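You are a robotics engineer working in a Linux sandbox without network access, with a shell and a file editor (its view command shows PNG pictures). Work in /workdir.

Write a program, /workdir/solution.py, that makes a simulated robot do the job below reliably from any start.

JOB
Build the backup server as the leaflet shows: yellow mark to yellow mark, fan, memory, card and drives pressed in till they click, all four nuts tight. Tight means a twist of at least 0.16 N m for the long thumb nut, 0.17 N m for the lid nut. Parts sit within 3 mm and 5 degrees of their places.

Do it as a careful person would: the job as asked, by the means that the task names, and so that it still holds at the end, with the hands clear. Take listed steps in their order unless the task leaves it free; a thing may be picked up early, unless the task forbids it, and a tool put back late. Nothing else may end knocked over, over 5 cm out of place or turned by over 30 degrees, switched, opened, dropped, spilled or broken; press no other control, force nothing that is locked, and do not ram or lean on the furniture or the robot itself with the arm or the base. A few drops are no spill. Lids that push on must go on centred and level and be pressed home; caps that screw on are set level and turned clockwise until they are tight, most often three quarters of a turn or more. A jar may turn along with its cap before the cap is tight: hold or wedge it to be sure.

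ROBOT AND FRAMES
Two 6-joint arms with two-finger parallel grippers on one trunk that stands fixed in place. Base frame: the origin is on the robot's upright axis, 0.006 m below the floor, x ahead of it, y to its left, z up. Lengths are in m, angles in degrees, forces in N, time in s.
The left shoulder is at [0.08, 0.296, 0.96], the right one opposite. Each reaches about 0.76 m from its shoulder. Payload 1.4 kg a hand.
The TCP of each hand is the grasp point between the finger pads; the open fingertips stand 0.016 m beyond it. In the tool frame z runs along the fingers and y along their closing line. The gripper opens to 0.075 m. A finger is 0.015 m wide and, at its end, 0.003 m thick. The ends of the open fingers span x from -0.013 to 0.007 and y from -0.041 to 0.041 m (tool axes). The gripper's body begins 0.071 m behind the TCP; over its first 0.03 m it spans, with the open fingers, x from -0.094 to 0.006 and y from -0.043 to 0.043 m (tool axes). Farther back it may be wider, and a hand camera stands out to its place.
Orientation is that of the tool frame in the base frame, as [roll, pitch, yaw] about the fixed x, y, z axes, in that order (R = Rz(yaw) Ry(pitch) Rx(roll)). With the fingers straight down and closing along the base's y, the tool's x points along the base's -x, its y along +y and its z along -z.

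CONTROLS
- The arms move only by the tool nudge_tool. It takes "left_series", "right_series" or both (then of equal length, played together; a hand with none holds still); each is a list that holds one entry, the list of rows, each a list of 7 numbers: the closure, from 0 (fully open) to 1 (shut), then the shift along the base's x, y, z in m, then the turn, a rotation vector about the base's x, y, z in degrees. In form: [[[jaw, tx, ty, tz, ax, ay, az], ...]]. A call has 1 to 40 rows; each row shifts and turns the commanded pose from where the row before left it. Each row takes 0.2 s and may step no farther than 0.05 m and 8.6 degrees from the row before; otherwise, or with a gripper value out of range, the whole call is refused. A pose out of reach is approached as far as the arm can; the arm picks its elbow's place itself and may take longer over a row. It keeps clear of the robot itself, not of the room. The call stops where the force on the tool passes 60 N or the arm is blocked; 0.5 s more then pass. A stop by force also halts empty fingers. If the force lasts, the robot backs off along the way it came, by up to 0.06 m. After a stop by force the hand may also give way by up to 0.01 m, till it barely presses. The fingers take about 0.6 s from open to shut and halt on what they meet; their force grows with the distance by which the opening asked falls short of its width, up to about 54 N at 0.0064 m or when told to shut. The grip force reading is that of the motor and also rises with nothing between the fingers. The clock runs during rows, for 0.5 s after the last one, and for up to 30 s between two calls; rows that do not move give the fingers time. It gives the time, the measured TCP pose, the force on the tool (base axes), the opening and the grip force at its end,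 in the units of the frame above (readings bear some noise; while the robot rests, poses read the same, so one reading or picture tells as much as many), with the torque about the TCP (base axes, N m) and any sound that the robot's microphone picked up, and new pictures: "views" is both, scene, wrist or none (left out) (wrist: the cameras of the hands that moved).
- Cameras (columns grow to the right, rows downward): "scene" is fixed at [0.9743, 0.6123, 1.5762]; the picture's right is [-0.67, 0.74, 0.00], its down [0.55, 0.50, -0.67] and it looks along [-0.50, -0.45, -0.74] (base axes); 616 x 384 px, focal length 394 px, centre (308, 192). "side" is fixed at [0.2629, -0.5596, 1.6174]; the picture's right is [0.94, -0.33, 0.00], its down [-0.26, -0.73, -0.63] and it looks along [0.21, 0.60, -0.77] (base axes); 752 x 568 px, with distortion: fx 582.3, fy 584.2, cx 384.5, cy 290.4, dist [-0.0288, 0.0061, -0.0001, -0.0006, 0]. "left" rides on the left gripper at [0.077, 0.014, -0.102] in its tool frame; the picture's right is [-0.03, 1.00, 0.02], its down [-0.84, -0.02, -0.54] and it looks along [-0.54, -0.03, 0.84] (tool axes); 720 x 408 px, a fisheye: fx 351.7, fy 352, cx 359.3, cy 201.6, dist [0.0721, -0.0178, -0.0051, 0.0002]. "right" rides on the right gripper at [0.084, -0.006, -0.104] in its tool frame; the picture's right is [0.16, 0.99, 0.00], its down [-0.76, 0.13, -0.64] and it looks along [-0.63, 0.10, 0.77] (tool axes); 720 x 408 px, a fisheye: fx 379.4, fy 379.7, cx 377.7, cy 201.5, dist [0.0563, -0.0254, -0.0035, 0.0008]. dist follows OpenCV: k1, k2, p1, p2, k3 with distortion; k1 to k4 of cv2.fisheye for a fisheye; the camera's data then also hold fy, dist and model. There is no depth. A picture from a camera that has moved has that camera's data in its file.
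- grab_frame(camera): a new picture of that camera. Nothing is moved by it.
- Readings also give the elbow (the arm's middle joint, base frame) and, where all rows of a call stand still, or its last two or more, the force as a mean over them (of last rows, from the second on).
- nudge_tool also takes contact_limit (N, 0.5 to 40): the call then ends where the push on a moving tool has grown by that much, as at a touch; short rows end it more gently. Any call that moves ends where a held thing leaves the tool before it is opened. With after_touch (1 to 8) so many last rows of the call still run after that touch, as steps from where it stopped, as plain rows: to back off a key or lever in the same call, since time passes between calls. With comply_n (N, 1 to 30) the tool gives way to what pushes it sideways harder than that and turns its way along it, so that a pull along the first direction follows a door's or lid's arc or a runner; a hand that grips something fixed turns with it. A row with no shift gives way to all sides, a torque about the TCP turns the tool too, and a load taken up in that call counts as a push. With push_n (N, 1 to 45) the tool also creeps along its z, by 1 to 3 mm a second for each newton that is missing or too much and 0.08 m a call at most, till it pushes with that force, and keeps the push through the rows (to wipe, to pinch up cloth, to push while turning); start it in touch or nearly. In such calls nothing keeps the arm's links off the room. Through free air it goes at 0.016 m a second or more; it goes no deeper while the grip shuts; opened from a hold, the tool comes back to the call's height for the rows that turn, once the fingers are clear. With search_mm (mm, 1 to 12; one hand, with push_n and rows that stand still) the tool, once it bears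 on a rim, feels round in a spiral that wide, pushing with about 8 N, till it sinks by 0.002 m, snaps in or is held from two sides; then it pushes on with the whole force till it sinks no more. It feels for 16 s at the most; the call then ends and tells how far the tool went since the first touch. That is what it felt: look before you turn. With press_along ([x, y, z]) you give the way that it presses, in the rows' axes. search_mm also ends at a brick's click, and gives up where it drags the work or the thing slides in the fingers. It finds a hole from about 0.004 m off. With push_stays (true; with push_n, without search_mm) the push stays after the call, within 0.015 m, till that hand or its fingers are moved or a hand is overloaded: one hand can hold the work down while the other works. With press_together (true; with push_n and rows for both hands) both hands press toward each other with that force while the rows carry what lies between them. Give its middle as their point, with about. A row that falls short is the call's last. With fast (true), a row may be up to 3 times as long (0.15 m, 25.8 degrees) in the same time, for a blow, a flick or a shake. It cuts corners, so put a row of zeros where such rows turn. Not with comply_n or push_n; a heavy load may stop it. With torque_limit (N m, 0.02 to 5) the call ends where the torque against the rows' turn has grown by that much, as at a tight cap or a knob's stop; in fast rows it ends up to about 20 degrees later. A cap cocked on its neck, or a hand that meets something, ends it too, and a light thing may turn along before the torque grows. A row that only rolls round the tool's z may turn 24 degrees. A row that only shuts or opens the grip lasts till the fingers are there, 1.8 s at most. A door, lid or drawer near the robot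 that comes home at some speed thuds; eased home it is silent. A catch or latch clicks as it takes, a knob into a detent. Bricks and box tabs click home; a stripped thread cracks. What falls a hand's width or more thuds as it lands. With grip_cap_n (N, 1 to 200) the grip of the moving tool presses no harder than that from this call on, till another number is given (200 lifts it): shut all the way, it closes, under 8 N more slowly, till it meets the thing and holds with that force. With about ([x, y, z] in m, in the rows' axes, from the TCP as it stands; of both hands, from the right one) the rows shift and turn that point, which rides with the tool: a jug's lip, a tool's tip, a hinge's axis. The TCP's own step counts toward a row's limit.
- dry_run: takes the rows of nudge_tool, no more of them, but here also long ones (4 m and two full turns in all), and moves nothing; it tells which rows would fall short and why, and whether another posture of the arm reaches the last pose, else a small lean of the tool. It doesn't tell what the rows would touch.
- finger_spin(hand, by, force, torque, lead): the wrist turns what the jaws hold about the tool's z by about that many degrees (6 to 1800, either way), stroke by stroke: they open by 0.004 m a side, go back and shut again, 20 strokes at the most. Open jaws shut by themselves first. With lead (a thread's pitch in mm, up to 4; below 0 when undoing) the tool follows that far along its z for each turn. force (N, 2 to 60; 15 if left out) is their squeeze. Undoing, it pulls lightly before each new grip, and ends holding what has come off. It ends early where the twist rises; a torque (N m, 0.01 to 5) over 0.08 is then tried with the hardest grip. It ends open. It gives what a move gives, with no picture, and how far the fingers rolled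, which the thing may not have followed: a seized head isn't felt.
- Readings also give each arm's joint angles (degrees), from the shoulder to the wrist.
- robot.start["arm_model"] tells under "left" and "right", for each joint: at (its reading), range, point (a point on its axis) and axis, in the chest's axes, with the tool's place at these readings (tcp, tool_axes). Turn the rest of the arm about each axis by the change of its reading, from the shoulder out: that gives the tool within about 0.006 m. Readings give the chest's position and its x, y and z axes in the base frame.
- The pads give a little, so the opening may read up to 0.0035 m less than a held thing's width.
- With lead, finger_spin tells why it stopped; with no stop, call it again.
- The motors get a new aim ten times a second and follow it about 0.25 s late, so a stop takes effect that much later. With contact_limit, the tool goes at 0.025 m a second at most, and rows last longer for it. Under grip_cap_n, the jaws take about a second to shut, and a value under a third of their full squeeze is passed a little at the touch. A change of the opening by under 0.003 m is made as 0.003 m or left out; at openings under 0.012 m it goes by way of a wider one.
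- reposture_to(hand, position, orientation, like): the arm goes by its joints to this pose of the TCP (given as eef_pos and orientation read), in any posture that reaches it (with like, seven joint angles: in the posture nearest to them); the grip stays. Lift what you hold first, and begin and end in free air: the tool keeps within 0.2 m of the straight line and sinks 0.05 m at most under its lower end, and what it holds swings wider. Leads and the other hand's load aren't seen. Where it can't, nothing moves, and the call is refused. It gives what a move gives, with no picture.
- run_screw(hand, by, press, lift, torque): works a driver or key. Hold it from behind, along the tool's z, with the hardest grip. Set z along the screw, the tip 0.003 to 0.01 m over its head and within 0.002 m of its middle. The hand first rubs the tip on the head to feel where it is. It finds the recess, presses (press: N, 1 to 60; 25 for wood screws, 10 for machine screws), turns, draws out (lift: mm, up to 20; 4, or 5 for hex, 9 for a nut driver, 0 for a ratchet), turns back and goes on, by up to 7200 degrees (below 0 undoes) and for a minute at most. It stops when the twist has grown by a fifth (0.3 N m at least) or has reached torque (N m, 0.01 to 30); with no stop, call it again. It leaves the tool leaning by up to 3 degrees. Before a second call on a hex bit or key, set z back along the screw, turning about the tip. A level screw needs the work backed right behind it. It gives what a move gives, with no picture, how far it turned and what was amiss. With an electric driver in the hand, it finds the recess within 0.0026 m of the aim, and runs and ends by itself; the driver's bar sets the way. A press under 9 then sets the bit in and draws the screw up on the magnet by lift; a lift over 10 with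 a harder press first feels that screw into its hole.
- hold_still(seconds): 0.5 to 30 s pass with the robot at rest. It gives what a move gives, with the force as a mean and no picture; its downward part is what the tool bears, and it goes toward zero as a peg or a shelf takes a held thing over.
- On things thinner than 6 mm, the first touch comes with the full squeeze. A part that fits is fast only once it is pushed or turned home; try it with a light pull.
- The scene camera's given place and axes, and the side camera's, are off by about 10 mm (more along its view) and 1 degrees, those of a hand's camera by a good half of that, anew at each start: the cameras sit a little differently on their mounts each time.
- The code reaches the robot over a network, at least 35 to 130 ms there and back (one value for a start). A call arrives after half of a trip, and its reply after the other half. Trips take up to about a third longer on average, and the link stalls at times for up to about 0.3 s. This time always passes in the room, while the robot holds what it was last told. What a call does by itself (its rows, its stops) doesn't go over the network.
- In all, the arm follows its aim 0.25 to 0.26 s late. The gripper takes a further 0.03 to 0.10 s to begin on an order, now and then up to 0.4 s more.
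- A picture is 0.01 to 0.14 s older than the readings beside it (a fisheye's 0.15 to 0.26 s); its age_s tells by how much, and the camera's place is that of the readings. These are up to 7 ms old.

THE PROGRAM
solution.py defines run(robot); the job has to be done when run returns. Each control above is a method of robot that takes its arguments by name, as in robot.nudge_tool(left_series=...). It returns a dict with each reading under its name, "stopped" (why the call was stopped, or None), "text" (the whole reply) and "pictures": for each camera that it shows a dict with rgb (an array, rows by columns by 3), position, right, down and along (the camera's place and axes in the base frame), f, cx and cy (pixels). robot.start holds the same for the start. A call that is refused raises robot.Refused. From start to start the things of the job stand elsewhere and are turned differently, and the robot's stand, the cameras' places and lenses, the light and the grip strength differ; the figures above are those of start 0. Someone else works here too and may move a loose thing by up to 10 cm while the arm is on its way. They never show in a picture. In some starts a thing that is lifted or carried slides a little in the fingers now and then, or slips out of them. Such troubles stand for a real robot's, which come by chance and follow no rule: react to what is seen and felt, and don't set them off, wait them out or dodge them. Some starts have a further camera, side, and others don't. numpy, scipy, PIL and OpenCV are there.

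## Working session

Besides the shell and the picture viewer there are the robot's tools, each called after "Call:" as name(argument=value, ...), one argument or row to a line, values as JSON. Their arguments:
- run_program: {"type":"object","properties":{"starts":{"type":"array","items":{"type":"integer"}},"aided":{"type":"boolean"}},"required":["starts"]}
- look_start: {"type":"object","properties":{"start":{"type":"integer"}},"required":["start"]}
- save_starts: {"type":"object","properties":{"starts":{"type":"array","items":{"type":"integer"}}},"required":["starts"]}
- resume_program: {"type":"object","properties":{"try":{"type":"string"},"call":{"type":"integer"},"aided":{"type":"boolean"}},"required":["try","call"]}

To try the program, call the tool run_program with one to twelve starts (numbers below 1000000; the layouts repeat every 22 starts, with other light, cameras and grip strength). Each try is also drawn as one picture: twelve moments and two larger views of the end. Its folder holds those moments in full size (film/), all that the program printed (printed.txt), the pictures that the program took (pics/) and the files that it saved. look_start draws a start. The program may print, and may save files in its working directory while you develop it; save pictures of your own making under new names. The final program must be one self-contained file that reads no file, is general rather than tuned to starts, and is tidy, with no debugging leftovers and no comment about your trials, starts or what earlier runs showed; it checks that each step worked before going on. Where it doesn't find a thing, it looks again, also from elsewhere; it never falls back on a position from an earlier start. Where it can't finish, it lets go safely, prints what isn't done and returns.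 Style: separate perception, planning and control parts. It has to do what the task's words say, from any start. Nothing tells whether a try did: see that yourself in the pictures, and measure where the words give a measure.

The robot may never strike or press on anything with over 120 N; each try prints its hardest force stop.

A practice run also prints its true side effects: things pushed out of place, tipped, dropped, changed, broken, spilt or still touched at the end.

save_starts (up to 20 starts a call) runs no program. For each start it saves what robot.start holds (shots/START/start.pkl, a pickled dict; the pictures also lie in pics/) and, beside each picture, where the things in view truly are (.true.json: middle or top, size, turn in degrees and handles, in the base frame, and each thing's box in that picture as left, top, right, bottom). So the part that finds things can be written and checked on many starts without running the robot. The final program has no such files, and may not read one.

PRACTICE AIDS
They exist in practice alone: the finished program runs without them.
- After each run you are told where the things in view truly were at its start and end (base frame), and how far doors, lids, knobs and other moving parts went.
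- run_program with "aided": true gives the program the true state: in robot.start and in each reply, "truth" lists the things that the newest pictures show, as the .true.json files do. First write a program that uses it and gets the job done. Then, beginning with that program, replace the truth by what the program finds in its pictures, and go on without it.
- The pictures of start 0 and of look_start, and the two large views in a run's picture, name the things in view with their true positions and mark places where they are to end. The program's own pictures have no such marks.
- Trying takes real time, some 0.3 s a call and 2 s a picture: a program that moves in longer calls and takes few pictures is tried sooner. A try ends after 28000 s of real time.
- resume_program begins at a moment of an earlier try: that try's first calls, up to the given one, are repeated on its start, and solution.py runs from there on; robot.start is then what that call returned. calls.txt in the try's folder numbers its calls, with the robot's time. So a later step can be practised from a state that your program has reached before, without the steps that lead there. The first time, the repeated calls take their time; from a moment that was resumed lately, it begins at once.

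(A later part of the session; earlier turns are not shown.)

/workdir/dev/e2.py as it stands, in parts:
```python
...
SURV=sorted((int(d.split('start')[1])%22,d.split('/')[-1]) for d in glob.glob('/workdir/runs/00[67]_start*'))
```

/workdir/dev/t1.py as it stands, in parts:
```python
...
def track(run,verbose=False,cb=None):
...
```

```bash
cd /workdir; cat src/c_view.py src/d_belief.py
```

```text
# =============================================================================
# Perception: pictures, and models fitted to their edges
# =============================================================================

# Brightness, red against green and yellow against blue, from red, green and blue.
OPPONENT = np.array([(0.577, 0.577, 0.577), (1.4, -1.4, 0), (0.8, 0.8, -1.6)], np.float32)
FICKLE = np.isin(np.arange(len(PALETTE)), (STEEL, FINGER, ROOM))

Body = namedtuple('Body', 'model pose scale')
Outline = namedtuple('Outline', 'points pixels across colours share')
Fit = namedtuple('Fit', 'pose information score share count')


class View:
    """One picture of a hand camera, with its fisheye lens. Bodies are given in the camera's axes."""

    def __init__(self, picture):
        self.rgb = picture['rgb']
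        self.size = np.array(self.rgb.shape[1::-1])
        self.focal = np.array([picture['f'], picture.get('fy', picture['f'])])
        self.centre = np.array([picture['cx'], picture['cy']]) - 0.5
        self.angles = np.linspace(0, 1.45, 200)
        terms = sum(k * self.angles ** (2 * n + 2) for n, k in enumerate(picture['dist'][:4]))
        self.radii = np.maximum.accumulate(self.angles * (1 + terms))
        self.image = cv2.transform(cv2.GaussianBlur(self.rgb.astype(np.float32), (0, 0), 0.7), OPPONENT)

    def project(self, points):
        off = norm(points[..., :2]) + 1e-12
        radius = np.interp(np.arctan2(off, points[..., 2]), self.angles, self.radii)
        return self.centre + self.focal * points[..., :2] * (radius / off)[..., None]

    def rays(self, pixels):
        flat = (pixels - self.centre) / self.focal
        radius = norm(flat) + 1e-12
        angle = np.interp(radius, self.radii, self.angles)
        return np.concatenate([flat * (np.sin(angle) / radius)[..., None], np.cos(angle)[..., None]], -1)

    def inside(self, pixels, margin=2):
        framed = ((pixels > margin) & (pixels < self.size - 1 - margin)).all(-1)
        return framed & (norm(pixels - self.centre) < 355 - margin)

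    def flow(self, points, origin):
        """How the points' pixels move (2 x 6 each) with a step about the origin."""
        slopes = (self.project(points[:, None] + 1e-5 * np.eye(3)) - self.project(points)[:, None]) / 1e-5
        return slopes.swapaxes(1, 2) @ lever(points - origin)

    def grid(self, stride):
        columns, rows = np.meshgrid(*(np.arange(stride / 2 - 0.5, n, stride) for n in self.size))
        return np.stack([columns, rows], -1)

    def covered(self, bodies, stride=6):
        """A mask of the pixels that show the bodies or lie right beside them."""
        grid = self.grid(stride)
        hit = np.isfinite(cast(bodies, self.rays(grid.reshape(-1, 2)))[0]).reshape(grid.shape[:2])
        return cv2.resize(hit.astype(np.float32), tuple(self.size)) > 0.1


def sample(image, pixels, outside=None):
    """The image's values at pixels (rows by columns by 2), interpolated."""
    border = dict(borderMode=cv2.BORDER_REPLICATE) if outside is None else dict(borderValue=(outside,) * 4)
    return cv2.remap(image, pixels.astype(np.float32, copy=False), None, cv2.INTER_LINEAR, **border)


def cast(bodies, rays):
    """Depth, colour, body and solid that each ray from the origin meets first."""
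    depth, colour = np.full(len(rays), np.inf), np.full(len(rays), ROOM)
    owner, solid = np.full(len(rays), -1), np.zeros(len(rays), int)
    for index, (model, pose, scale) in enumerate(bodies):
        middle = carry(pose, model.middle * scale)
        near = np.flatnonzero(middle @ middle - np.maximum(rays @ middle, 0) ** 2 < (model.radius * scale) ** 2)
        if len(near):
            reach, which = model.cast(-pose[:3, 3] @ pose[:3, :3] / scale, rays[near] @ pose[:3, :3])
            first = reach * scale < depth[near]
            near, which = near[first], which[first]
            depth[near], colour[near], owner[near], solid[near] = reach[first] * scale, model.colours[which], index, which
    return depth, colour, owner, solid


def outline(view, body, others, most, offsets, margin=4):
    """Points on the body's visible edges, and the colours that belong at these pixel offsets across them."""
    model, pose, scale = body
    eye = -pose[:3, 3] @ pose[:3, :3] / scale
    facing = np.einsum('nfk,nk->nf', model.normals, eye - model.points) > 0
    chosen = np.flatnonzero(facing[:, 0] != facing[:, 1])
    inside = view.inside(view.project(carry(pose, model.points[chosen] * scale)), margin)
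    chosen = chosen[inside][:most]
    points = carry(pose, model.points[chosen] * scale)
    pixels = view.project(points)
    across = unit(view.project(points + 1e-4 * model.tangents[chosen] @ pose[:3, :3].T) - pixels)[:, ::-1] * (1, -1)
    steps = np.outer(offsets, (-1, 1))
    rays = view.rays(pixels + steps[:, :, None, None] * across)
    depth, colour, owner, solid = (a.reshape(rays.shape[:3]) for a in cast([body] + others, rays.reshape(-1, 3)))
    own = ((owner[0] == 0) & (solid[0] == model.owners[chosen])).any(0)
    hidden = (depth[0] < norm(points) - 8 * MM) & ((owner[0] != 0) | (solid[0] != model.owners[chosen]))
    shown = own & ~hidden.any(0) & (colour[0, 0] != colour[0, 1])
    share = inside.mean() * (1 - (hidden & (owner[0] != 0)).any(0).sum() / max(len(chosen), 1))
    return Outline(model.points[chosen][shown] * scale, pixels[shown], across[shown], colour[:, :, shown], share)


def expected_change(colours):
    """The direction in which the colour changes across edges, and where it can't be told."""
    change = (PALETTE[colours[1]] - PALETTE[colours[0]]) @ OPPONENT.T
    return unit(change), FICKLE[colours].any(0) | (norm(change) < 45)


def likeness(image, pixels, reach, colours):
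    """How much the image looks like the expected edges (0 to 1), for each row of trial pixels."""
    change = sample(image, pixels + reach, np.nan) - sample(image, pixels - reach, np.nan)
    direction, unknown = expected_change(colours)
    size = np.sqrt(np.einsum('tnk,tnk->tn', change, change))
    along = np.where(unknown, 0.85 * size, np.einsum('tnk,nk->tn', change, direction))
    agreement = np.nan_to_num(np.maximum(along / (size + 8), 0), nan=0.5)
    return np.square(agreement) @ balance(colours)


def balance(colours):
    """Weights for edge points, summing to 1, that let the rarer pairs of colours count for more."""
    pair = colours.min(0) * len(PALETTE) + colours.max(0)
    weights = (colours[0] != colours[1]) / np.sqrt(np.bincount(pair)[pair] + 0.05 * len(pair))
    return (weights / (weights.sum() + 1e-9)).astype(np.float32)


def rough_fit(view, body, others, hand, covariance):
    """The pose, within its doubt, at which the body's edges look best, found by narrowing random trials."""
    offsets = (1.5, 2.5, 4, 6.5, 10)
    edges = outline(view, body, others, 260, offsets, margin=-25)
    if len(edges.pixels) < 12:
        return body.pose
    root = np.linalg.cholesky(covariance)
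    flow = view.flow(carry(body.pose, edges.points), body.pose[:3, 3]).reshape(-1, 6) @ root
    spreads, modes = np.linalg.svd(flow / np.sqrt(len(edges.pixels)), full_matrices=False)[1:]
    if spreads[0] < 1.5:
        return body.pose
    flow = (modes @ flow.T).astype(np.float32)
    random = np.random.default_rng(0)
    best = np.zeros((1, 6))
    first = np.searchsorted(offsets[:-1], min(spreads[0] / 2, edges.pixels.std(0).max() / 2))
    for level in [*range(first, -1, -1), 0]:
        scatter = np.minimum(1.0, offsets[level] / spreads) if len(best) > 1 else 1.3
        count = int(np.clip(np.prod(1 + spreads / offsets[level]) * 25, 200, 3000)) if len(best) == 1 else 300
        trials = np.vstack([best, np.resize(best, (count, 6)) + scatter * random.standard_normal((count, 6))])
        pixels = edges.pixels.astype(np.float32) + (trials.astype(np.float32) @ flow).reshape(len(trials), -1, 2)
        reach = (offsets[level] * edges.across).astype(np.float32)
        scores = likeness(hand, pixels, reach, edges.colours[level]) - 0.002 * np.square(trials).sum(1)
        best = trials[np.argsort(-scores)[:15]]
    return stepped(body.pose, root @ (best[0] @ modes))


def nearest_edges(view, edges, reach):
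    """For each outline point the offset (px) of the likeliest edge across it, and whether there is one."""
    steps = np.arange(-reach - 2, reach + 3.0)
    lines = edges.pixels[:, None] + edges.across[:, None] * steps[:, None]
    along = 1.5 * edges.across[:, None, ::-1] * (1, -1)
    profiles = sum(sample(view.image, lines + k * along) for k in (-1, 0, 1)) / 3
    slopes = (profiles[:, 2:] - profiles[:, :-2]) / 2
    direction, unknown = expected_change(edges.colours[0])
    size = norm(slopes)
    before, here, after = size[:, :-2], size[:, 1:-1], size[:, 2:]
    fitting = unknown[:, None] | (np.einsum('nsk,nk->ns', slopes[:, 1:-1], direction) > 0.3 * here)
    merit = ((here >= after) & (here > before) & (here > 2.5) & fitting) * np.sqrt(here)
    best = np.arange(len(size)), (merit * np.exp(-np.square(steps[2:-2] / reach))).argmax(1)
    fraction = 0.5 * (before - after)[best] / ((before + after - 2 * here)[best] - 1e-9)
    lighter = slopes[:, 1:-1, 0][best] / (here[best] + 1e-9)
    return steps[2:-2][best[1]] + np.clip(fraction, -0.5, 0.5), merit[best] > 0, lighter


def fine_fit(view, body, others, expected, covariance):
    """Draws the body onto the nearest edges. A seventh unknown takes up the glow of light into dark."""
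    pose, glow = body.pose, 0.0
    prior = np.diag(np.full(7, 1 / 0.25 ** 2))
    prior[:6, :6] = inverse(covariance)
    for reach in 4, 2:
        edges = outline(view, body._replace(pose=pose), others, 500, (1.2, 2.5))
        clean = (edges.colours[0] == edges.colours[1]).all(0)
        if clean.sum() < 12:
            return Fit(pose, np.zeros((6, 6)), 0.0, 0.0, 0)
        edges = Outline(*(a[clean] for a in edges[:3]), edges.colours[:, :, clean], edges.share)
        offsets, found, lighter = nearest_edges(view, edges, reach)
        slopes = np.einsum('nk,nkj->nj', edges.across, view.flow(carry(pose, edges.points), pose[:3, 3]))
        slopes = np.c_[slopes, lighter]
        so_far, step = np.r_[step_between(expected, pose), 0], np.r_[np.zeros(6), glow]
        for tolerance in np.geomspace(reach * 0.6, 0.8, 6):
            misses = offsets - slopes @ step
            weights = found / np.square(1 + np.square(misses / tolerance)) * min(1, 80 / len(found)) / 0.45 ** 2
            information = slopes.T @ (slopes * weights[:, None])
            step += np.linalg.solve(information + prior, slopes.T @ (weights * misses) - prior @ (so_far + step))
        pose, glow = stepped(pose, step), step[6]
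    information = information[:6, :6] - np.outer(information[:6, 6], information[6, :6]) / (information + prior)[6, 6]
    score = (found & (abs(offsets - slopes @ step) < 1.1)) @ balance(edges.colours[0])
    return Fit(pose, information, float(score), edges.share, len(found))


# =============================================================================
# Perception: what is believed of the arms and the things, and how surely
# =============================================================================

class Belief:
    """An extended Kalman filter over unknowns that each take up their share of a step."""

    def __init__(self):
        self.covariance = np.zeros((0, 0))
        self.unknowns = []

    def __len__(self):
        return len(self.covariance)

    def add(self, unknown, covariance):
        slots = slice(len(self), len(self) + len(covariance))
        self.covariance = np.pad(self.covariance, (0, len(covariance)))
        self.covariance[slots, slots] = covariance
        self.unknowns.append(unknown)
        return slots

    def move(self, step):
        for unknown in self.unknowns:
            unknown.move(step[unknown.slots])

    def doubt(self, slopes):
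        return slopes @ self.covariance @ slopes.T

    def fuse(self, measure, information, rounds=1):
        """Takes in a measurement; `measure()` gives what is unexplained of it, and its slopes."""
        done = np.zeros(len(self))
        for _ in range(rounds):
            miss, slopes = measure()
            trust = information @ inverse(np.eye(len(miss)) + self.doubt(slopes) @ information)
            gain = self.covariance @ slopes.T @ trust
            step = gain @ (miss + slopes @ done)
            self.move(step - done)
            done = step
        self.covariance -= gain @ (slopes @ self.covariance)
        self.covariance = (self.covariance + self.covariance.T) / 2

    def restate(self, slots, slopes, covariance):
        """Makes the error in these slots the given mix of all errors, plus a new one."""
        self.covariance[slots] = slopes @ self.covariance
        self.covariance[:, slots] = self.covariance @ slopes.T
        self.covariance[slots, slots] += covariance


class Numbers:
    """Plain unknown numbers."""

    def __init__(self, belief, values, deviations):
        self.values = np.array(values, float)
        self.slots = belief.add(self, np.diag(np.square(deviations)))

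    def move(self, step):
        self.values = self.values + step


class Node:
    """An unknown pose that rides on its parent."""

    def __init__(self, belief, parent, local, covariance):
        self.belief, self.parent, self.local = belief, parent, local
        self.slots = belief.add(self, covariance)

    def move(self, step):
        self.local = stepped(self.local, step)

    @property
    def base(self):
        return self.parent.pose if self.parent else np.eye(4)

    @property
    def pose(self):
        return self.base @ self.local

    def slopes(self, point):
        """How a point riding on this node shifts and turns (base axes) with each unknown."""
        slopes = self.parent.slopes(point) if self.parent else np.zeros((6, len(self.belief)))
        slopes[:, self.slots] = np.vstack([lever(point - self.pose[:3, 3]), np.eye(6)[3:]]) @ step_axes(self.base)
        return slopes

    def ride_on(self, parent, covariance):
        """Goes over to another parent where it is, give or take the covariance (that parent's axes)."""
        pose = self.pose
        slopes = step_axes(parent.pose).T @ (self.slopes(pose[:3, 3]) - parent.slopes(pose[:3, 3]))
        self.belief.restate(self.slots, slopes, covariance)
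        self.parent, self.local = parent, inverse(parent.pose) @ pose

    def put(self, parent, pose, covariance):
        """Forgets what was known, and starts from this pose."""
        self.belief.restate(self.slots, np.zeros((6, len(self.belief))), covariance)
        self.parent, self.local = parent, inverse(parent.pose) @ pose

    def loosen(self, covariance):
        self.belief.covariance[self.slots, self.slots] += covariance


UPPER_ARM, FOREARM, WRIST = 0.264, float(np.hypot(0.245, 0.06)), 0.074
LINKS = (shift(), Z), (shift(0.02), Y), (shift(z=UPPER_ARM), Y), (shift(z=FOREARM), Y), (shift(z=WRIST), X), (shift(), Z)
FLANGE_TO_TOOL = np.array([0.044, 0, 0.1662])
JOINT_LOW = np.array([-100, -60, 8, -74, -88, -117.5])
JOINT_HIGH = np.array([100, 115, 150, 101.5, 88, 117.5])


class Linkage:
    """An arm's joints: the angles that the motors read, and by how much the true ones differ."""

    def __init__(self, belief, side):
        self.belief = belief
        self.root = np.array([0.06, 0.3 * side, 0.9599])
        self.offsets = Numbers(belief, np.zeros(6), [1.2, 1.5, 1.5, 2.5, 2.5, 2.5])
        self.sag = Numbers(belief, np.zeros(6), [0, 1.5, 1.5, 2, 2, 2])
        self.read(np.zeros(6))

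    def read(self, angles):
        self.angles = angles
        self.levers = self.weight_levers(angles)
        self.known = None, None

    def forward(self, angles):
        """The tool's pose at these angles, and each joint's place and axis."""
        pose, joints = shift(*self.root), []
        for (link, axis), angle in zip(LINKS, angles):
            pose = pose @ link @ turn(axis, angle)
            joints.append((pose[:3, 3], pose[:3, :3] @ axis))
        return pose @ shift(*FLANGE_TO_TOOL), np.array(joints)

    def backward(self, poses):
        """The angles for a pose, or for each of many; the elbow's goes below 0 where it is out of reach."""
        axes = poses[..., :3, :3]
        x, y, z = np.moveaxis(poses[..., :3, 3] - axes @ FLANGE_TO_TOOL - self.root, -1, 0)
        swing = np.arctan2(y, x)
        outward = np.cos(swing) * axes[..., 0, 2] + np.sin(swing) * axes[..., 1, 2]
        sideways = np.cos(swing)[..., None] * axes[..., 1, :] - np.sin(swing)[..., None] * axes[..., 0, :]
        pitch = np.arctan2(outward, axes[..., 2, 2]) % (2 * np.pi)
        out, up = np.hypot(x, y) - 0.02 - WRIST * np.sin(pitch), z - WRIST * np.cos(pitch)
        cosine = (out ** 2 + up ** 2 - UPPER_ARM ** 2 - FOREARM ** 2) / (2 * UPPER_ARM * FOREARM)
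        elbow = np.arccos(np.clip(cosine, -1, 1))
        shoulder = np.arctan2(out, up) - np.arctan2(FOREARM * np.sin(elbow), UPPER_ARM + FOREARM * np.cos(elbow))
        return np.degrees(np.stack([swing, shoulder, elbow - np.maximum(cosine - 1, 0), pitch - shoulder - elbow,
                                    -np.arcsin(np.clip(sideways[..., 2], -1, 1)),
                                    np.arctan2(sideways[..., 0], sideways[..., 1])], -1))

    @staticmethod
    def weight_levers(angles):
        """The lever (m) of the hand's weight about each joint, less its usual one."""
        _, shoulder, elbow, wrist, lean, roll = np.moveaxis(np.radians(angles), -1, 0)
        hand = (WRIST + 0.08 * np.cos(lean)) * np.sin(shoulder + elbow + wrist)
        forearm = FOREARM * np.sin(shoulder + elbow) + 0.6 * hand
        whole = UPPER_ARM * np.sin(shoulder) + 0.7 * forearm
        return np.stack([0 * roll, whole - 0.35, forearm - 0.25, hand, -0.08 * np.sin(lean), 0 * roll], -1)

    def angles_for(self, poses):
        """The readings at which the tool truly has these poses."""
        angles = self.backward(poses) - self.offsets.values
        return angles - self.sag.values * self.weight_levers(angles)

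    def pose_at(self, angles):
        return self.forward(angles + self.offsets.values + self.sag.values * self.weight_levers(angles))[0]

    def chain(self):
        angles = self.angles + self.offsets.values + self.sag.values * self.levers
        if not np.array_equal(angles, self.known[0]):
            self.known = angles, self.forward(angles)
        return self.known[1]

    @property
    def pose(self):
        return self.chain()[0]

    def twists(self, point):
        """How a point riding on the tool shifts and turns for a degree of each joint."""
        places, axes = self.chain()[1].swapaxes(0, 1)
        return np.radians(np.c_[np.cross(axes, point - places), axes].T)

    def slopes(self, point):
        slopes = np.zeros((6, len(self.belief)))
        slopes[:, self.offsets.slots] = self.twists(point)
        slopes[:, self.sag.slots] = slopes[:, self.offsets.slots] * self.levers
        return slopes


def read_pose(reply, name):
    roll, pitch, yaw = reply[name + '_orientation']
    return shift(*reply[name + '_eef_pos']) @ turn(Z, yaw) @ turn(Y, pitch) @ turn(X, roll)


class Arm:
    """One arm: its linkage, the tool with its play, and the camera on it."""

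    PLAY = np.array([0.16, 0.07, 0.07, 0.12, 0.14, 0.14])

    def __init__(self, belief, name, start):
        self.belief, self.name = belief, name
        self.side = 1 if name == 'left' else -1
        self.linkage = Linkage(belief, self.side)
        self.tool = Node(belief, self.linkage, np.eye(4), doubt(0, 0))
        picture, camera = start['pictures'][name], np.eye(4)
        u, _, v = np.linalg.svd(np.array([picture['right'], picture['down'], picture['along']]).T)
        camera[:3, :3], camera[:3, 3] = u @ v, picture['position']
        mount = inverse(read_pose(start, name)) @ camera
        self.camera = Node(belief, self.tool, mount, step_axes(mount) @ doubt((4, 4, 8), 0.5) @ step_axes(mount).T)
        self.reading = np.eye(4)
        self.read(start)

    def read(self, reply):
        """Takes new readings. The farther the arm has gone, the less is left known of its play."""
        reading = read_pose(reply, self.name)
        step = step_between(self.reading, reading)
        self.reading, self.opening = reading, reply[self.name + '_grip_width']
        self.force = np.array(reply[self.name + '_ft_force'])
        self.linkage.read(self.linkage.backward(reading))
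        travel = norm(step[:3]) + 0.15 * norm(step[3:])
        kept = np.exp(-travel / 0.06)
        twists = step_axes(self.linkage.pose).T @ self.linkage.twists(reading[:3, 3]) * self.PLAY
        fresh = (1 - kept ** 2) * (twists @ twists.T + doubt(0.4, 0)) + min(1, travel / MM) * doubt(0.25, 0.1)
        self.belief.restate(self.tool.slots, kept * np.eye(len(self.belief))[self.tool.slots], fresh)
        self.tool.local = stepped(np.eye(4), kept * step_between(np.eye(4), self.tool.local))

    def body(self):
        return Body(hand_model(self.side, round(self.opening / MM)), self.tool.pose, 1.0)


class Thing(Node):
    """A thing on the table, in a hand or in the server."""

    def __init__(self, belief, kind, size):
        super().__init__(belief, None, np.eye(4), doubt(0, 0))
        self.kind, self.size = kind, size

    @property
    def found(self):
        return self.parent is not None

    @property
    def scale(self):
        return self.size.values[0]

    @property
    def middle(self):
        return carry(self.pose, self.kind.model.middle * self.scale)

    def body(self):
        return Body(self.kind.model, self.pose, self.scale)
```

```bash
cd /workdir; cat src/e_scene.py dev/e2.py dev/aid.py dev/t1.py dev/lg.py dev/xbase.py
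```

```text
# =============================================================================
# Perception: keeping track of the scene
# =============================================================================

TABLE_TOP = Model([box((150, 1100), 900, (-30, 0), TABLE)], spacing=500)
PART_KINDS = (PROCESSOR, SINK, THUMB_NUT, THUMB_NUT, FAN, MEMORY, MEMORY, CARD, DRIVE, DRIVE, LID, LID_NUT, LID_NUT)


class Scene:
    """The arms, the table and the things of the job, kept up to date from readings and pictures."""

    def __init__(self, start):
        self.belief = Belief()
        self.arms = [Arm(self.belief, name, start) for name in ('left', 'right')]
        self.size = Numbers(self.belief, [1.0], [0.045])
        self.table = Node(self.belief, None, shift(z=0.74), doubt((0, 0, 12), 0))
        self.frame = Thing(self.belief, FRAME, self.size)
        self.board = Thing(self.belief, PARTS_BOARD, self.size)
        self.parts = [Thing(self.belief, kind, self.size) for kind in PART_KINDS]
        self.things = [self.frame, self.board] + self.parts

    @property
    def scale(self):
        return self.size.values[0]

    def other(self, arm):
        return self.arms[arm is self.arms[0]]

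    def bodies(self, without=()):
        """The table and what is known to be on it or in the hands."""
        things = [thing for thing in self.things if thing.found and thing not in without]
        return [thing.body() for thing in things] + [Body(TABLE_TOP, self.table.pose, 1.0)]


class Sight:
    """A picture just taken by an arm's camera, to be compared with the scene."""

    def __init__(self, scene, arm, picture):
        self.scene, self.arm, self.view = scene, arm, View(picture)

    def as_seen(self, bodies):
        to_camera = inverse(self.arm.camera.pose)
        return [body._replace(pose=to_camera @ body.pose) for body in bodies]

    @cached_property
    def past_hands(self):
        """The picture, blanked where the hands are in the way."""
        hands = self.as_seen([arm.body() for arm in self.scene.arms])
        return np.where(self.view.covered(hands)[..., None], np.float32(np.nan), self.view.image)

    def relative(self, node, scaled):
        """A node's pose in the camera's axes, and how its look changes with each unknown."""
        camera, origin = self.arm.camera, node.pose[:3, 3]
        pose = inverse(camera.pose) @ node.pose
        slopes = step_axes(camera.pose).T @ (node.slopes(origin) - camera.slopes(origin))
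        if scaled:
            slopes[:3, self.scene.size.slots] = -pose[:3, 3:] / self.scene.scale
        return pose, slopes

    def believe(self, node, fit, error, scaled=True):
        """Takes a fit into the belief; the error is that of the model."""
        scale = self.scene.scale

        def measure():
            pose, slopes = self.relative(node, scaled)
            pose[:3, 3] *= scale / self.scene.scale if scaled else 1
            return step_between(pose, fit.pose), slopes

        information = fit.information @ inverse(np.eye(6) + error @ fit.information)
        self.scene.belief.fuse(measure, information, rounds=3 if norm(measure()[0][:3]) > 4 * MM else 1)

    def fit_fingers(self):
        """Learns how the camera sits on the hand."""
        error = doubt(0.4, 0.15)
        covariance = self.scene.belief.doubt(self.relative(self.arm.tool, False)[1]) + error
        hand, = self.as_seen([self.arm.body()])
        start = rough_fit(self.view, hand, [], self.view.image, covariance)
        fit = fine_fit(self.view, hand._replace(pose=start), [], hand.pose, covariance)
        if fit.score > 0.65:
            self.believe(self.arm.tool, fit, error, scaled=False)
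        return fit

    def fit(self, thing, leeway=None):
        """Looks for a thing near where it is believed to be, or a leeway (its parent's axes) farther."""
        covariance = self.scene.belief.doubt(self.relative(thing, True)[1]) + model_error(thing.kind)
        if leeway is not None:
            axes = step_axes(inverse(self.arm.camera.pose) @ thing.base)
            covariance = covariance + axes @ leeway @ axes.T
        body, *others = self.as_seen([thing.body()] + self.scene.bodies(without=[thing]))
        start = rough_fit(self.view, body, others, self.past_hands, covariance)
        hands = self.as_seen([arm.body() for arm in self.scene.arms])
        return fine_fit(self.view, body._replace(pose=start), others + hands, body.pose, covariance)


def model_error(kind):
    return doubt(0.15, np.degrees(0.2 * MM / kind.model.radius))
import sys,glob,os,time; sys.path.insert(0,'/workdir/dev')
os.environ.setdefault('OPENBLAS_NUM_THREADS','1')
from lg import *
cv2.setNumThreads(1)
for _f in sorted(glob.glob('/workdir/src/*.py')): exec(compile(open(_f).read(),_f,'exec'))
np.set_printoptions(precision=2,suppress=True,linewidth=200)
exec(open('/workdir/dev/aid.py').read())
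SURV=sorted((int(d.split('start')[1])%22,d.split('/')[-1]) for d in glob.glob('/workdir/runs/00[67]_start*'))
def sb(a,b):
    s=step_between(a,b); return np.r_[s[:3]*1000,np.degrees(s[3:])]
def overlay(sight,things=None,k=2,g=0.6,roi=None,hands=False):
    v=sight.view; sc=sight.scene
    im=cv2.resize((255*(v.rgb/255.)**g).astype(np.uint8),None,fx=k,fy=k,interpolation=cv2.INTER_CUBIC); allp=[]
    B=sight.as_seen(sc.bodies()+[a.body() for a in sc.arms])
    for b in sight.as_seen([t.body() for t in (things or sc.things) if t.found]+[sight.arm.body()]*hands):
        m=b.model; eye=inverse(b.pose)[:3,3]/b.scale; fa=np.einsum('nfk,nk->nf',m.normals,eye-m.points)>0
        sel=(fa[:,0]!=fa[:,1]); P=carry(b.pose,m.points[sel]*b.scale)
        P=P[cast(B,unit(P))[0]>norm(P)-.001]; p=v.project(P); p=p[v.inside(p)]; allp.append(p)
        for u,w in ((p+.5)*k-.5).round().astype(int): im[w:w+1+(k>2),u:u+1+(k>2)]=(255,0,255)
    if roi is not None and len(allp[0]):
        c=((allp[0].min(0)+allp[0].max(0))/2*k).astype(int); h=np.array(roi)//2; c=np.clip(c,h,np.array(im.shape[1::-1])-h)
        im=im[c[1]-h[1]:c[1]+h[1],c[0]-h[0]:c[0]+h[0]].copy()
    return im
def true_poses(t,kind,scale):
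    """candidate poses from a truth record"""
    R=[turn(Z,t['yaw'])]
    if t['tilt']>45: R=[turn(Z,a)@turn(Y,b) for a in range(0,360,30) for b in ((90,) if kind.round else (90,-90))]
    return [shift(*t['centre'])@r@shift(*-kind.model.middle*scale) for r in R]
def truth_of(scene,truth):
    out={}
    for th in scene.things:
        c=[t for t in truth if t['name']in(th.kind.name,'server '+th.kind.name) and not any(t is o for o in out.values())]
        if c: out[th]=c[0]
    return out
def all_truth(L):
    out=[]
    for e in L:
        for t in e[1].get('truth',[]):
            if not any(o['name']==t['name'] and norm(np.array(o['centre'])-t['centre'])<.012 for o in out): out.append(t)
    return out
from e2 import *
def track(run,verbose=False,cb=None):
    L=[e for e in load(run) if e[0] in('start','survey')]; sc=Scene(L[0][1]); T=truth_of(sc,all_truth(L)); s0=T[sc.frame]['size'][0]/.26; z0=T[sc.frame]['centre'][2]-.055*s0
    S={}
    for th in(sc.frame,sc.board):
        p=true_poses(T[th],th.kind,s0)[0]; p[2,3]=.74; th.put(sc.table,p,doubt((1,1,0),(0,0,.5)))
    for rnd in(0,1):
      for i,(tag,r,c) in enumerate(L):
        for a in sc.arms: a.read(r)
        for a in sc.arms:
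            s=Sight(sc,a,r['pictures'][a.name]); o=[]
            if rnd==0: f=s.fit_fingers(); S.setdefault('fing',[]).append(f.score); o.append('fing %.2f'%f.score)
            for th in sc.things[:2 if rnd==0 else None]:
                if th not in T: continue
                if not th.found:
                    best=None
                    if not s.view.inside(s.view.project(carry(inverse(a.camera.pose),T[th]['centre']))): continue
                    for p in true_poses(T[th],th.kind,sc.scale):
                        p[2,3]+=sc.table.pose[2,3]-z0; th.put(sc.table,p,doubt(3,(6,6,10))); f=s.fit(th)
                        if best is None or f.score>best[0].score: best=f,p
                    f,p=best; th.put(sc.table,p,doubt(3,(6,6,10)))
                    if f.score<.6 or f.share<.7: th.parent=None; continue
                else: f=s.fit(th)
                if f.share>.35 and f.count>25:
                    if rnd: S.setdefault(th.kind.name,[]).append(f.score)
                    o.append('%s %.2f/%.1f'%(th.kind.name.split()[-1][:4],f.score,f.share))
                    if f.score>.5: s.believe(th,f,model_error(th.kind))
            if verbose: print(i,a.name[0],' '.join(o))
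            if cb and rnd: cb(i,s)
    print(run,'sc %.3f/%.3f z %.1f'%(sc.scale,s0,(sc.table.pose[2,3]-z0)*1000),sc.arms[0].linkage.offsets.values.round(1),sc.arms[1].linkage.offsets.values.round(1),'miss',[t.kind.name for t in sc.things if not t.found],'err %.1f'%max(norm(t.middle-T[t]['centre'])*1000 for t in sc.parts if t.found))
    return sc,S
if __name__=='__main__':
    ims=[]; t=time.time()
    track(SURV[int(sys.argv[1])][1],True,lambda i,s:ims.append(overlay(s,hands=True)))
    print(time.time()-t); mont([ims[k] for k in(7,9)],1,g=1)
import pickle,numpy as np,cv2
def load(p): return pickle.load(open(f'/workdir/runs/{p}/log.pkl','rb'))
def pics(L,tags):
    return [(i,h,r['pictures'][h],r) for i,(t,r,c) in enumerate(L) if t in tags for h in r['pictures'] if h in('left','right')]
def mont(ims,cols,out='/workdir/v/a.png',s=1,g=0.75,labels=None):
    ims=[cv2.resize(i,None,fx=s,fy=s,interpolation=cv2.INTER_CUBIC if s>1 else cv2.INTER_AREA) for i in ims]
    ims=[(255*(i/255.)**g).astype(np.uint8) for i in ims]
    if labels:
        for i,l in zip(ims,labels): cv2.putText(i,str(l),(3,14),0,0.5,(255,255,0),1)
    h=max(i.shape[0] for i in ims); w=max(i.shape[1] for i in ims); rows=(len(ims)+cols-1)//cols
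    o=np.zeros((rows*h,cols*w,3),np.uint8)
    for k,i in enumerate(ims): o[k//cols*h:k//cols*h+i.shape[0],k%cols*w:k%cols*w+i.shape[1]]=i
    cv2.imwrite(out,o[...,::-1])
import numpy as np, pickle, time, os, sys
from scipy.spatial.transform import Rotation as Rot
np.set_printoptions(precision=4,suppress=True,linewidth=200)
def Rz(d): return Rot.from_euler('z',d,degrees=True).as_matrix()
def Ry(d): return Rot.from_euler('y',d,degrees=True).as_matrix()
def Rx(d): return Rot.from_euler('x',d,degrees=True).as_matrix()
DOWN=np.diag([-1.,1,-1])
class X:
    def __init__(s,robot):
        s.r=robot; s.last=robot.start; s.log=[]; s.rec('start',robot.start)
        s.cmd={h:s.pose(h) for h in('left','right')}
    def rec(s,tag,rep):
        if 'left_eef_pos' in rep: s.last=rep
        s.log.append((tag,rep,{h:(c[0].copy(),c[1].copy()) for h,c in getattr(s,'cmd',{}).items()}))
        return rep
    def save(s): pickle.dump(s.log,open('log.pkl','wb'))
    def pose(s,h):
        return np.array(s.last[h+'_eef_pos']),Rot.from_euler('xyz',s.last[h+'_orientation'],degrees=True).as_matrix()
    def go(s,h,p,R,jaw=0.,tag='',step=0.04,still=1,frm='cmd',**kw):
        p0,R0=s.cmd[h] if frm=='cmd' else s.pose(h)
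        dp=np.array(p)-p0; dr=Rot.from_matrix(R@R0.T).as_rotvec(degrees=True)
        n=int(max(1,np.ceil(np.linalg.norm(dp)/step),np.ceil(np.linalg.norm(dr)/8)))
        rows=[[jaw]+list(map(float,dp/n))+list(map(float,dr/n))]*n+[[jaw,0,0,0,0,0,0]]*still
        t=time.time()
        rep=s.r.nudge_tool(**{h+'_series':[rows]},**kw)
        s.cmd[h]=(np.array(p,float),R)
        s.rec(tag,rep)
        pm,Rm=s.pose(h)
        say(len(s.log)-1,tag,h,'t',rep['t'],'err mm',np.round((pm-p)*1000,1),'deg',np.round(Rot.from_matrix(Rm@R.T).as_rotvec(degrees=True),1),'F',rep[h+'_ft_force'],'q',rep[h+'_joint angles'],'w',rep[h+'_grip_width'],rep['stopped'],'real %.1f'%(time.time()-t))
        return rep
SG={'left':-1.,'right':1.}
L1=0.264; L2=np.hypot(0.245,0.06); BEND=np.degrees(np.arctan2(0.06,0.245)); L3=0.074; TOOL=np.array([0.044,0,0.1662])
def fk(h,q):
    q=[q[0],q[1],q[3],q[4],q[5],q[6]] if len(q)==7 else q
    s=SG[h]; A=Rz(s*q[0]); p=np.array([0.06,-0.3*s,0.9598])+A@[0.02,0,0]
    p=p+A@Ry(q[1])@[0,0,L1]+A@Ry(q[1]+q[2]-BEND)@[0,0,L2]
    W=A@Ry(q[1]+q[2]+q[3]-180); p=p+W@[0,0,-L3]
    R=W@Rx(-s*(q[4]-90))@Rz(-s*q[5])@DOWN
    return p+R@TOOL,R
LO=np.array([-148,-88,BEND+3,-88,2,-118.]); HI=np.array([173,118,175,88,178,118.])
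def ik(h,p,R):
    s=SG[h]; w=np.array(p)-R@TOOL-[0.06,-0.3*s,0.9598]
    psi=np.degrees(np.arctan2(w[1],w[0])); M=Rz(-psi)@R@DOWN
    ph,d,e=Rot.from_matrix(M).as_euler('YXZ',degrees=True)
    v=np.array([np.hypot(w[0],w[1])-0.02,0,w[2]])+Ry(ph)@[0,0,L3]
    D=np.linalg.norm(v); c=(D*D-L1*L1-L2*L2)/(2*L1*L2)
    if abs(c)>1: return None
    b=np.arccos(c); a=np.degrees(np.arctan2(v[0],v[2])-np.arctan2(L2*np.sin(b),L1+L2*np.cos(b))); b=np.degrees(b)+BEND
    q=np.array([s*psi,a,b,ph+180-a-b,90-s*d,-s*e])
    return q if np.all(q>=LO) and np.all(q<=HI) else None
def camtool(x,h):
    p=x.r.start['pictures'][h]; Rt=Rot.from_euler('xyz',x.r.start[h+'_orientation'],degrees=True).as_matrix()
    return Rt.T@(p['position']-x.r.start[h+'_eef_pos']),Rt.T@np.array([p['right'],p['down'],p['along']]).T
def viewpose(x,h,target,dist,roll,tilt,side=0,up=12):
    cp,cR=camtool(x,h); az=np.degrees(np.arctan2(target[1]+0.3*SG[h],target[0]-0.06))
    R=Rz(az)@Ry(-tilt)@Rx(side)@Rz(roll)@DOWN
    d=cR@np.array([0,-np.sin(np.radians(up)),np.cos(np.radians(up))])
    return np.array(target)-R@(cp+dist*d),R
def lowest(p,R):
    P=np.array([[0,.041,.016],[0,-.041,.016],[-.094,.043,-.071],[-.094,-.043,-.071],[.105,.02,-.085],[.105,-.02,-.085]])
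    return (p+P@R.T)[:,2].min()
def thing(x,n,k=0): return [t for t in x.r.start['truth'] if t['name']==n][k]
def orbit(x,h,target,zmin,views,tag,jaw=0.):
    for v in views:
        for dist in np.arange(0.12,0.4,0.01):
            p,R=viewpose(x,h,target,dist,*v)
            if lowest(p,R)>zmin: break
        if ik(h,p,R) is None: say('skip',tag,v); continue
        x.go(h,p,R,jaw=jaw,tag=tag,views='wrist',frm='m',still=2)
def say(*a):
    with open('say.txt','a') as f: print(*a,file=f)
```

```bash
cd /workdir/dev; cat > t2.py <<'E'
from t1 import *
A={}
for lay,run in SURV[int(sys.argv[1])::2]:
    sc,S=track(run)
    for k,v in S.items(): A.setdefault(k,[]).extend(v)
for k,v in A.items(): print(k,len(v),np.percentile(v,[2,10,25,50]))
E
(python t2.py 0 > /tmp/o0 2>&1 &  python t2.py 1 > /tmp/o1 2>&1; wait); cat /tmp/o0 /tmp/o1
```

```text
006_start22 sc 0.922/0.927 z 2.6 [ 0.8 -0.9  0.8 -1.6  2.6  0. ] [-1.   0.3 -0.9  1.3 -1.4  2.6] miss [] err 7.0
006_start24 sc 1.060/1.062 z -2.2 [ 1.2  0.5  0.1  1.8  0.4 -1.9] [ 3.8  2.7 -1.4  3.8  1.5  0.4] miss ['backup drive'] err 19.9
006_start26 sc 1.012/1.004 z -1.7 [ 1.2 -0.6  1.   0.8  1.6 -3. ] [-0.4  2.4 -3.2  4.7 -0.1 -3.7] miss [] err 8.7
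006_start28 sc 0.966/0.973 z 3.6 [-0.3 -1.7  2.2 -3.9  1.  -2.7] [-0.3 -0.  -0.4 -0.2 -0.2  1.5] miss [] err 8.0
006_start30 sc 1.034/1.038 z 3.9 [ 0.3 -0.6  0.2 -0.6  0.8  0.6] [ 0.2 -0.6  0.1 -0.4 -0.4 -3.7] miss [] err 4.3
006_start32 sc 1.004/1.019 z -0.7 [ 0.5  0.8  0.3 -0.3 -0.1 -4.7] [ 0.3 -1.4  2.8 -5.6  0.1  1.7] miss [] err 8.6
007_start78 sc 1.006/1.004 z -5.5 [ 0.6  0.4  0.8 -0.   0.2 -3.5] [-1.   1.3 -0.8  1.7 -1.3 -2. ] miss [] err 9.6
007_start36 sc 0.975/0.973 z -2.7 [-0.4  0.8 -0.6  0.9 -2.1  3.7] [-0.6  0.1  0.3 -0.2 -1.9 -0.2] miss ['heat sink'] err 8.8
007_start38 sc 1.030/1.038 z 8.1 [ 0.1 -1.3  0.7 -1.7  0.7 -2.3] [-0.2 -0.2 -1.3  0.7 -0.   4.4] miss [] err 8.1
007_start40 sc 0.960/0.958 z -2.6 [ 1.4  0.7  0.1  1.9  1.  -1.1] [-0.7  0.6 -0.5  1.  -1.5  3.1] miss [] err 13.2
007_start42 sc 1.050/1.062 z 5.5 [ 0.4 -0.7  0.5 -1.5  1.5 -2.8] [-0.3 -0.4 -0.3 -0.6 -0.8  0.2] miss ['server lid'] err 14.9
fing 154 [0.83 0.88 0.91 0.93]
server frame 120 [0.23 0.69 0.74 0.77]
parts board 104 [0.23 0.7  0.84 0.97]
processor 86 [0.05 0.81 0.9  0.95]
heat sink 66 [0.16 0.72 0.75 0.83]
long thumb nut 151 [0.08 0.38 0.79 0.95]
processor fan 69 [0.29 0.61 0.71 0.8 ]
memory module 204 [0.07 0.56 0.72 0.83]
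network card 98 [0.23 0.51 0.63 0.71]
backup drive 141 [0.34 0.63 0.7  0.8 ]
server lid 49 [0.3  0.79 0.96 0.99]
lid nut 133 [0.03 0.65 0.76 0.84]
006_start23 sc 0.957/0.969 z 7.3 [-0.7 -0.7 -0.5 -1.5  0.9  1.6] [ 0.1 -0.3 -0.9 -0.7 -0.3  0.3] miss [] err 11.4
006_start25 sc 0.936/0.938 z -1.3 [-0.8 -1.2  2.  -3.9  0.3  2.7] [-0.3  0.9 -1.1  1.1  0.  -1.4] miss [] err 9.8
006_start27 sc 1.018/1.015 z 5.2 [ 1.3  2.  -3.5  5.7  1.   2.3] [ 0.5 -0.9 -0.6  0.5  0.5  0.3] miss [] err 9.8
006_start29 sc 1.069/1.058 z 1.7 [ 0.7 -0.9  0.6  1.7  0.2  0.4] [-0.1  1.4 -2.8  4.7  0.7  0.2] miss [] err 11.2
006_start31 sc 0.927/0.927 z -2.8 [-0.1 -0.4  1.2 -1.5  0.1  0.2] [-0.1  0.8 -0.8  1.   0.6  1.4] miss [] err 5.6
007_start33 sc 0.952/0.950 z -4.8 [ 1.2  0.8  0.4  2.1  0.3 -0.6] [-0.6  1.4 -1.1  2.1 -1.1  1.5] miss [] err 11.3
007_start35 sc 1.004/1.008 z 1.9 [ 0.2  0.  -0.   0.4  0.2  1.6] [ 0.3 -0.2 -0.2  0.   0.2 -0.1] miss [] err 2.8
007_start37 sc 0.953/0.954 z 0.5 [ 1.   0.8 -0.5  2.   1.7  3.3] [ 0.9 -0.2 -0.1 -0.2  1.  -1.3] miss [] err 7.8
007_start39 sc 1.027/1.019 z -1.6 [-0.4  1.2 -1.2  3.1 -3.6  2.4] [ 0.8  0.3 -0.5  1.4  1.2 -0.7] miss [] err 14.7
007_start41 sc 1.036/1.042 z 0.8 [ 0.3  0.  -0.2 -0.7  0.6 -0.9] [-0.3  0.5 -0.9  0.7 -0.1  1.4] miss [] err 4.1
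007_start43 sc 1.043/1.054 z 4.9 [ 0.1 -0.5  0.2 -1.1 -0.1 -1.5] [-0.1 -0.5 -0.2 -0.5 -0.1  5.7] miss [] err 5.2
fing 154 [0.85 0.89 0.91 0.93]
server frame 129 [0.45 0.68 0.73 0.77]
server lid 62 [0.75 0.87 0.97 1.  ]
lid nut 155 [0.6  0.66 0.73 0.85]
parts board 103 [0.67 0.74 0.86 0.97]
processor 90 [0.74 0.86 0.92 0.98]
heat sink 75 [0.5  0.6  0.69 0.75]
processor fan 65 [0.3  0.57 0.71 0.79]
memory module 196 [0.6  0.7  0.78 0.85]
long thumb nut 153 [0.23 0.5  0.8  0.94]
network card 94 [0.16 0.6  0.66 0.71]
backup drive 144 [0.28 0.61 0.73 0.82]
```

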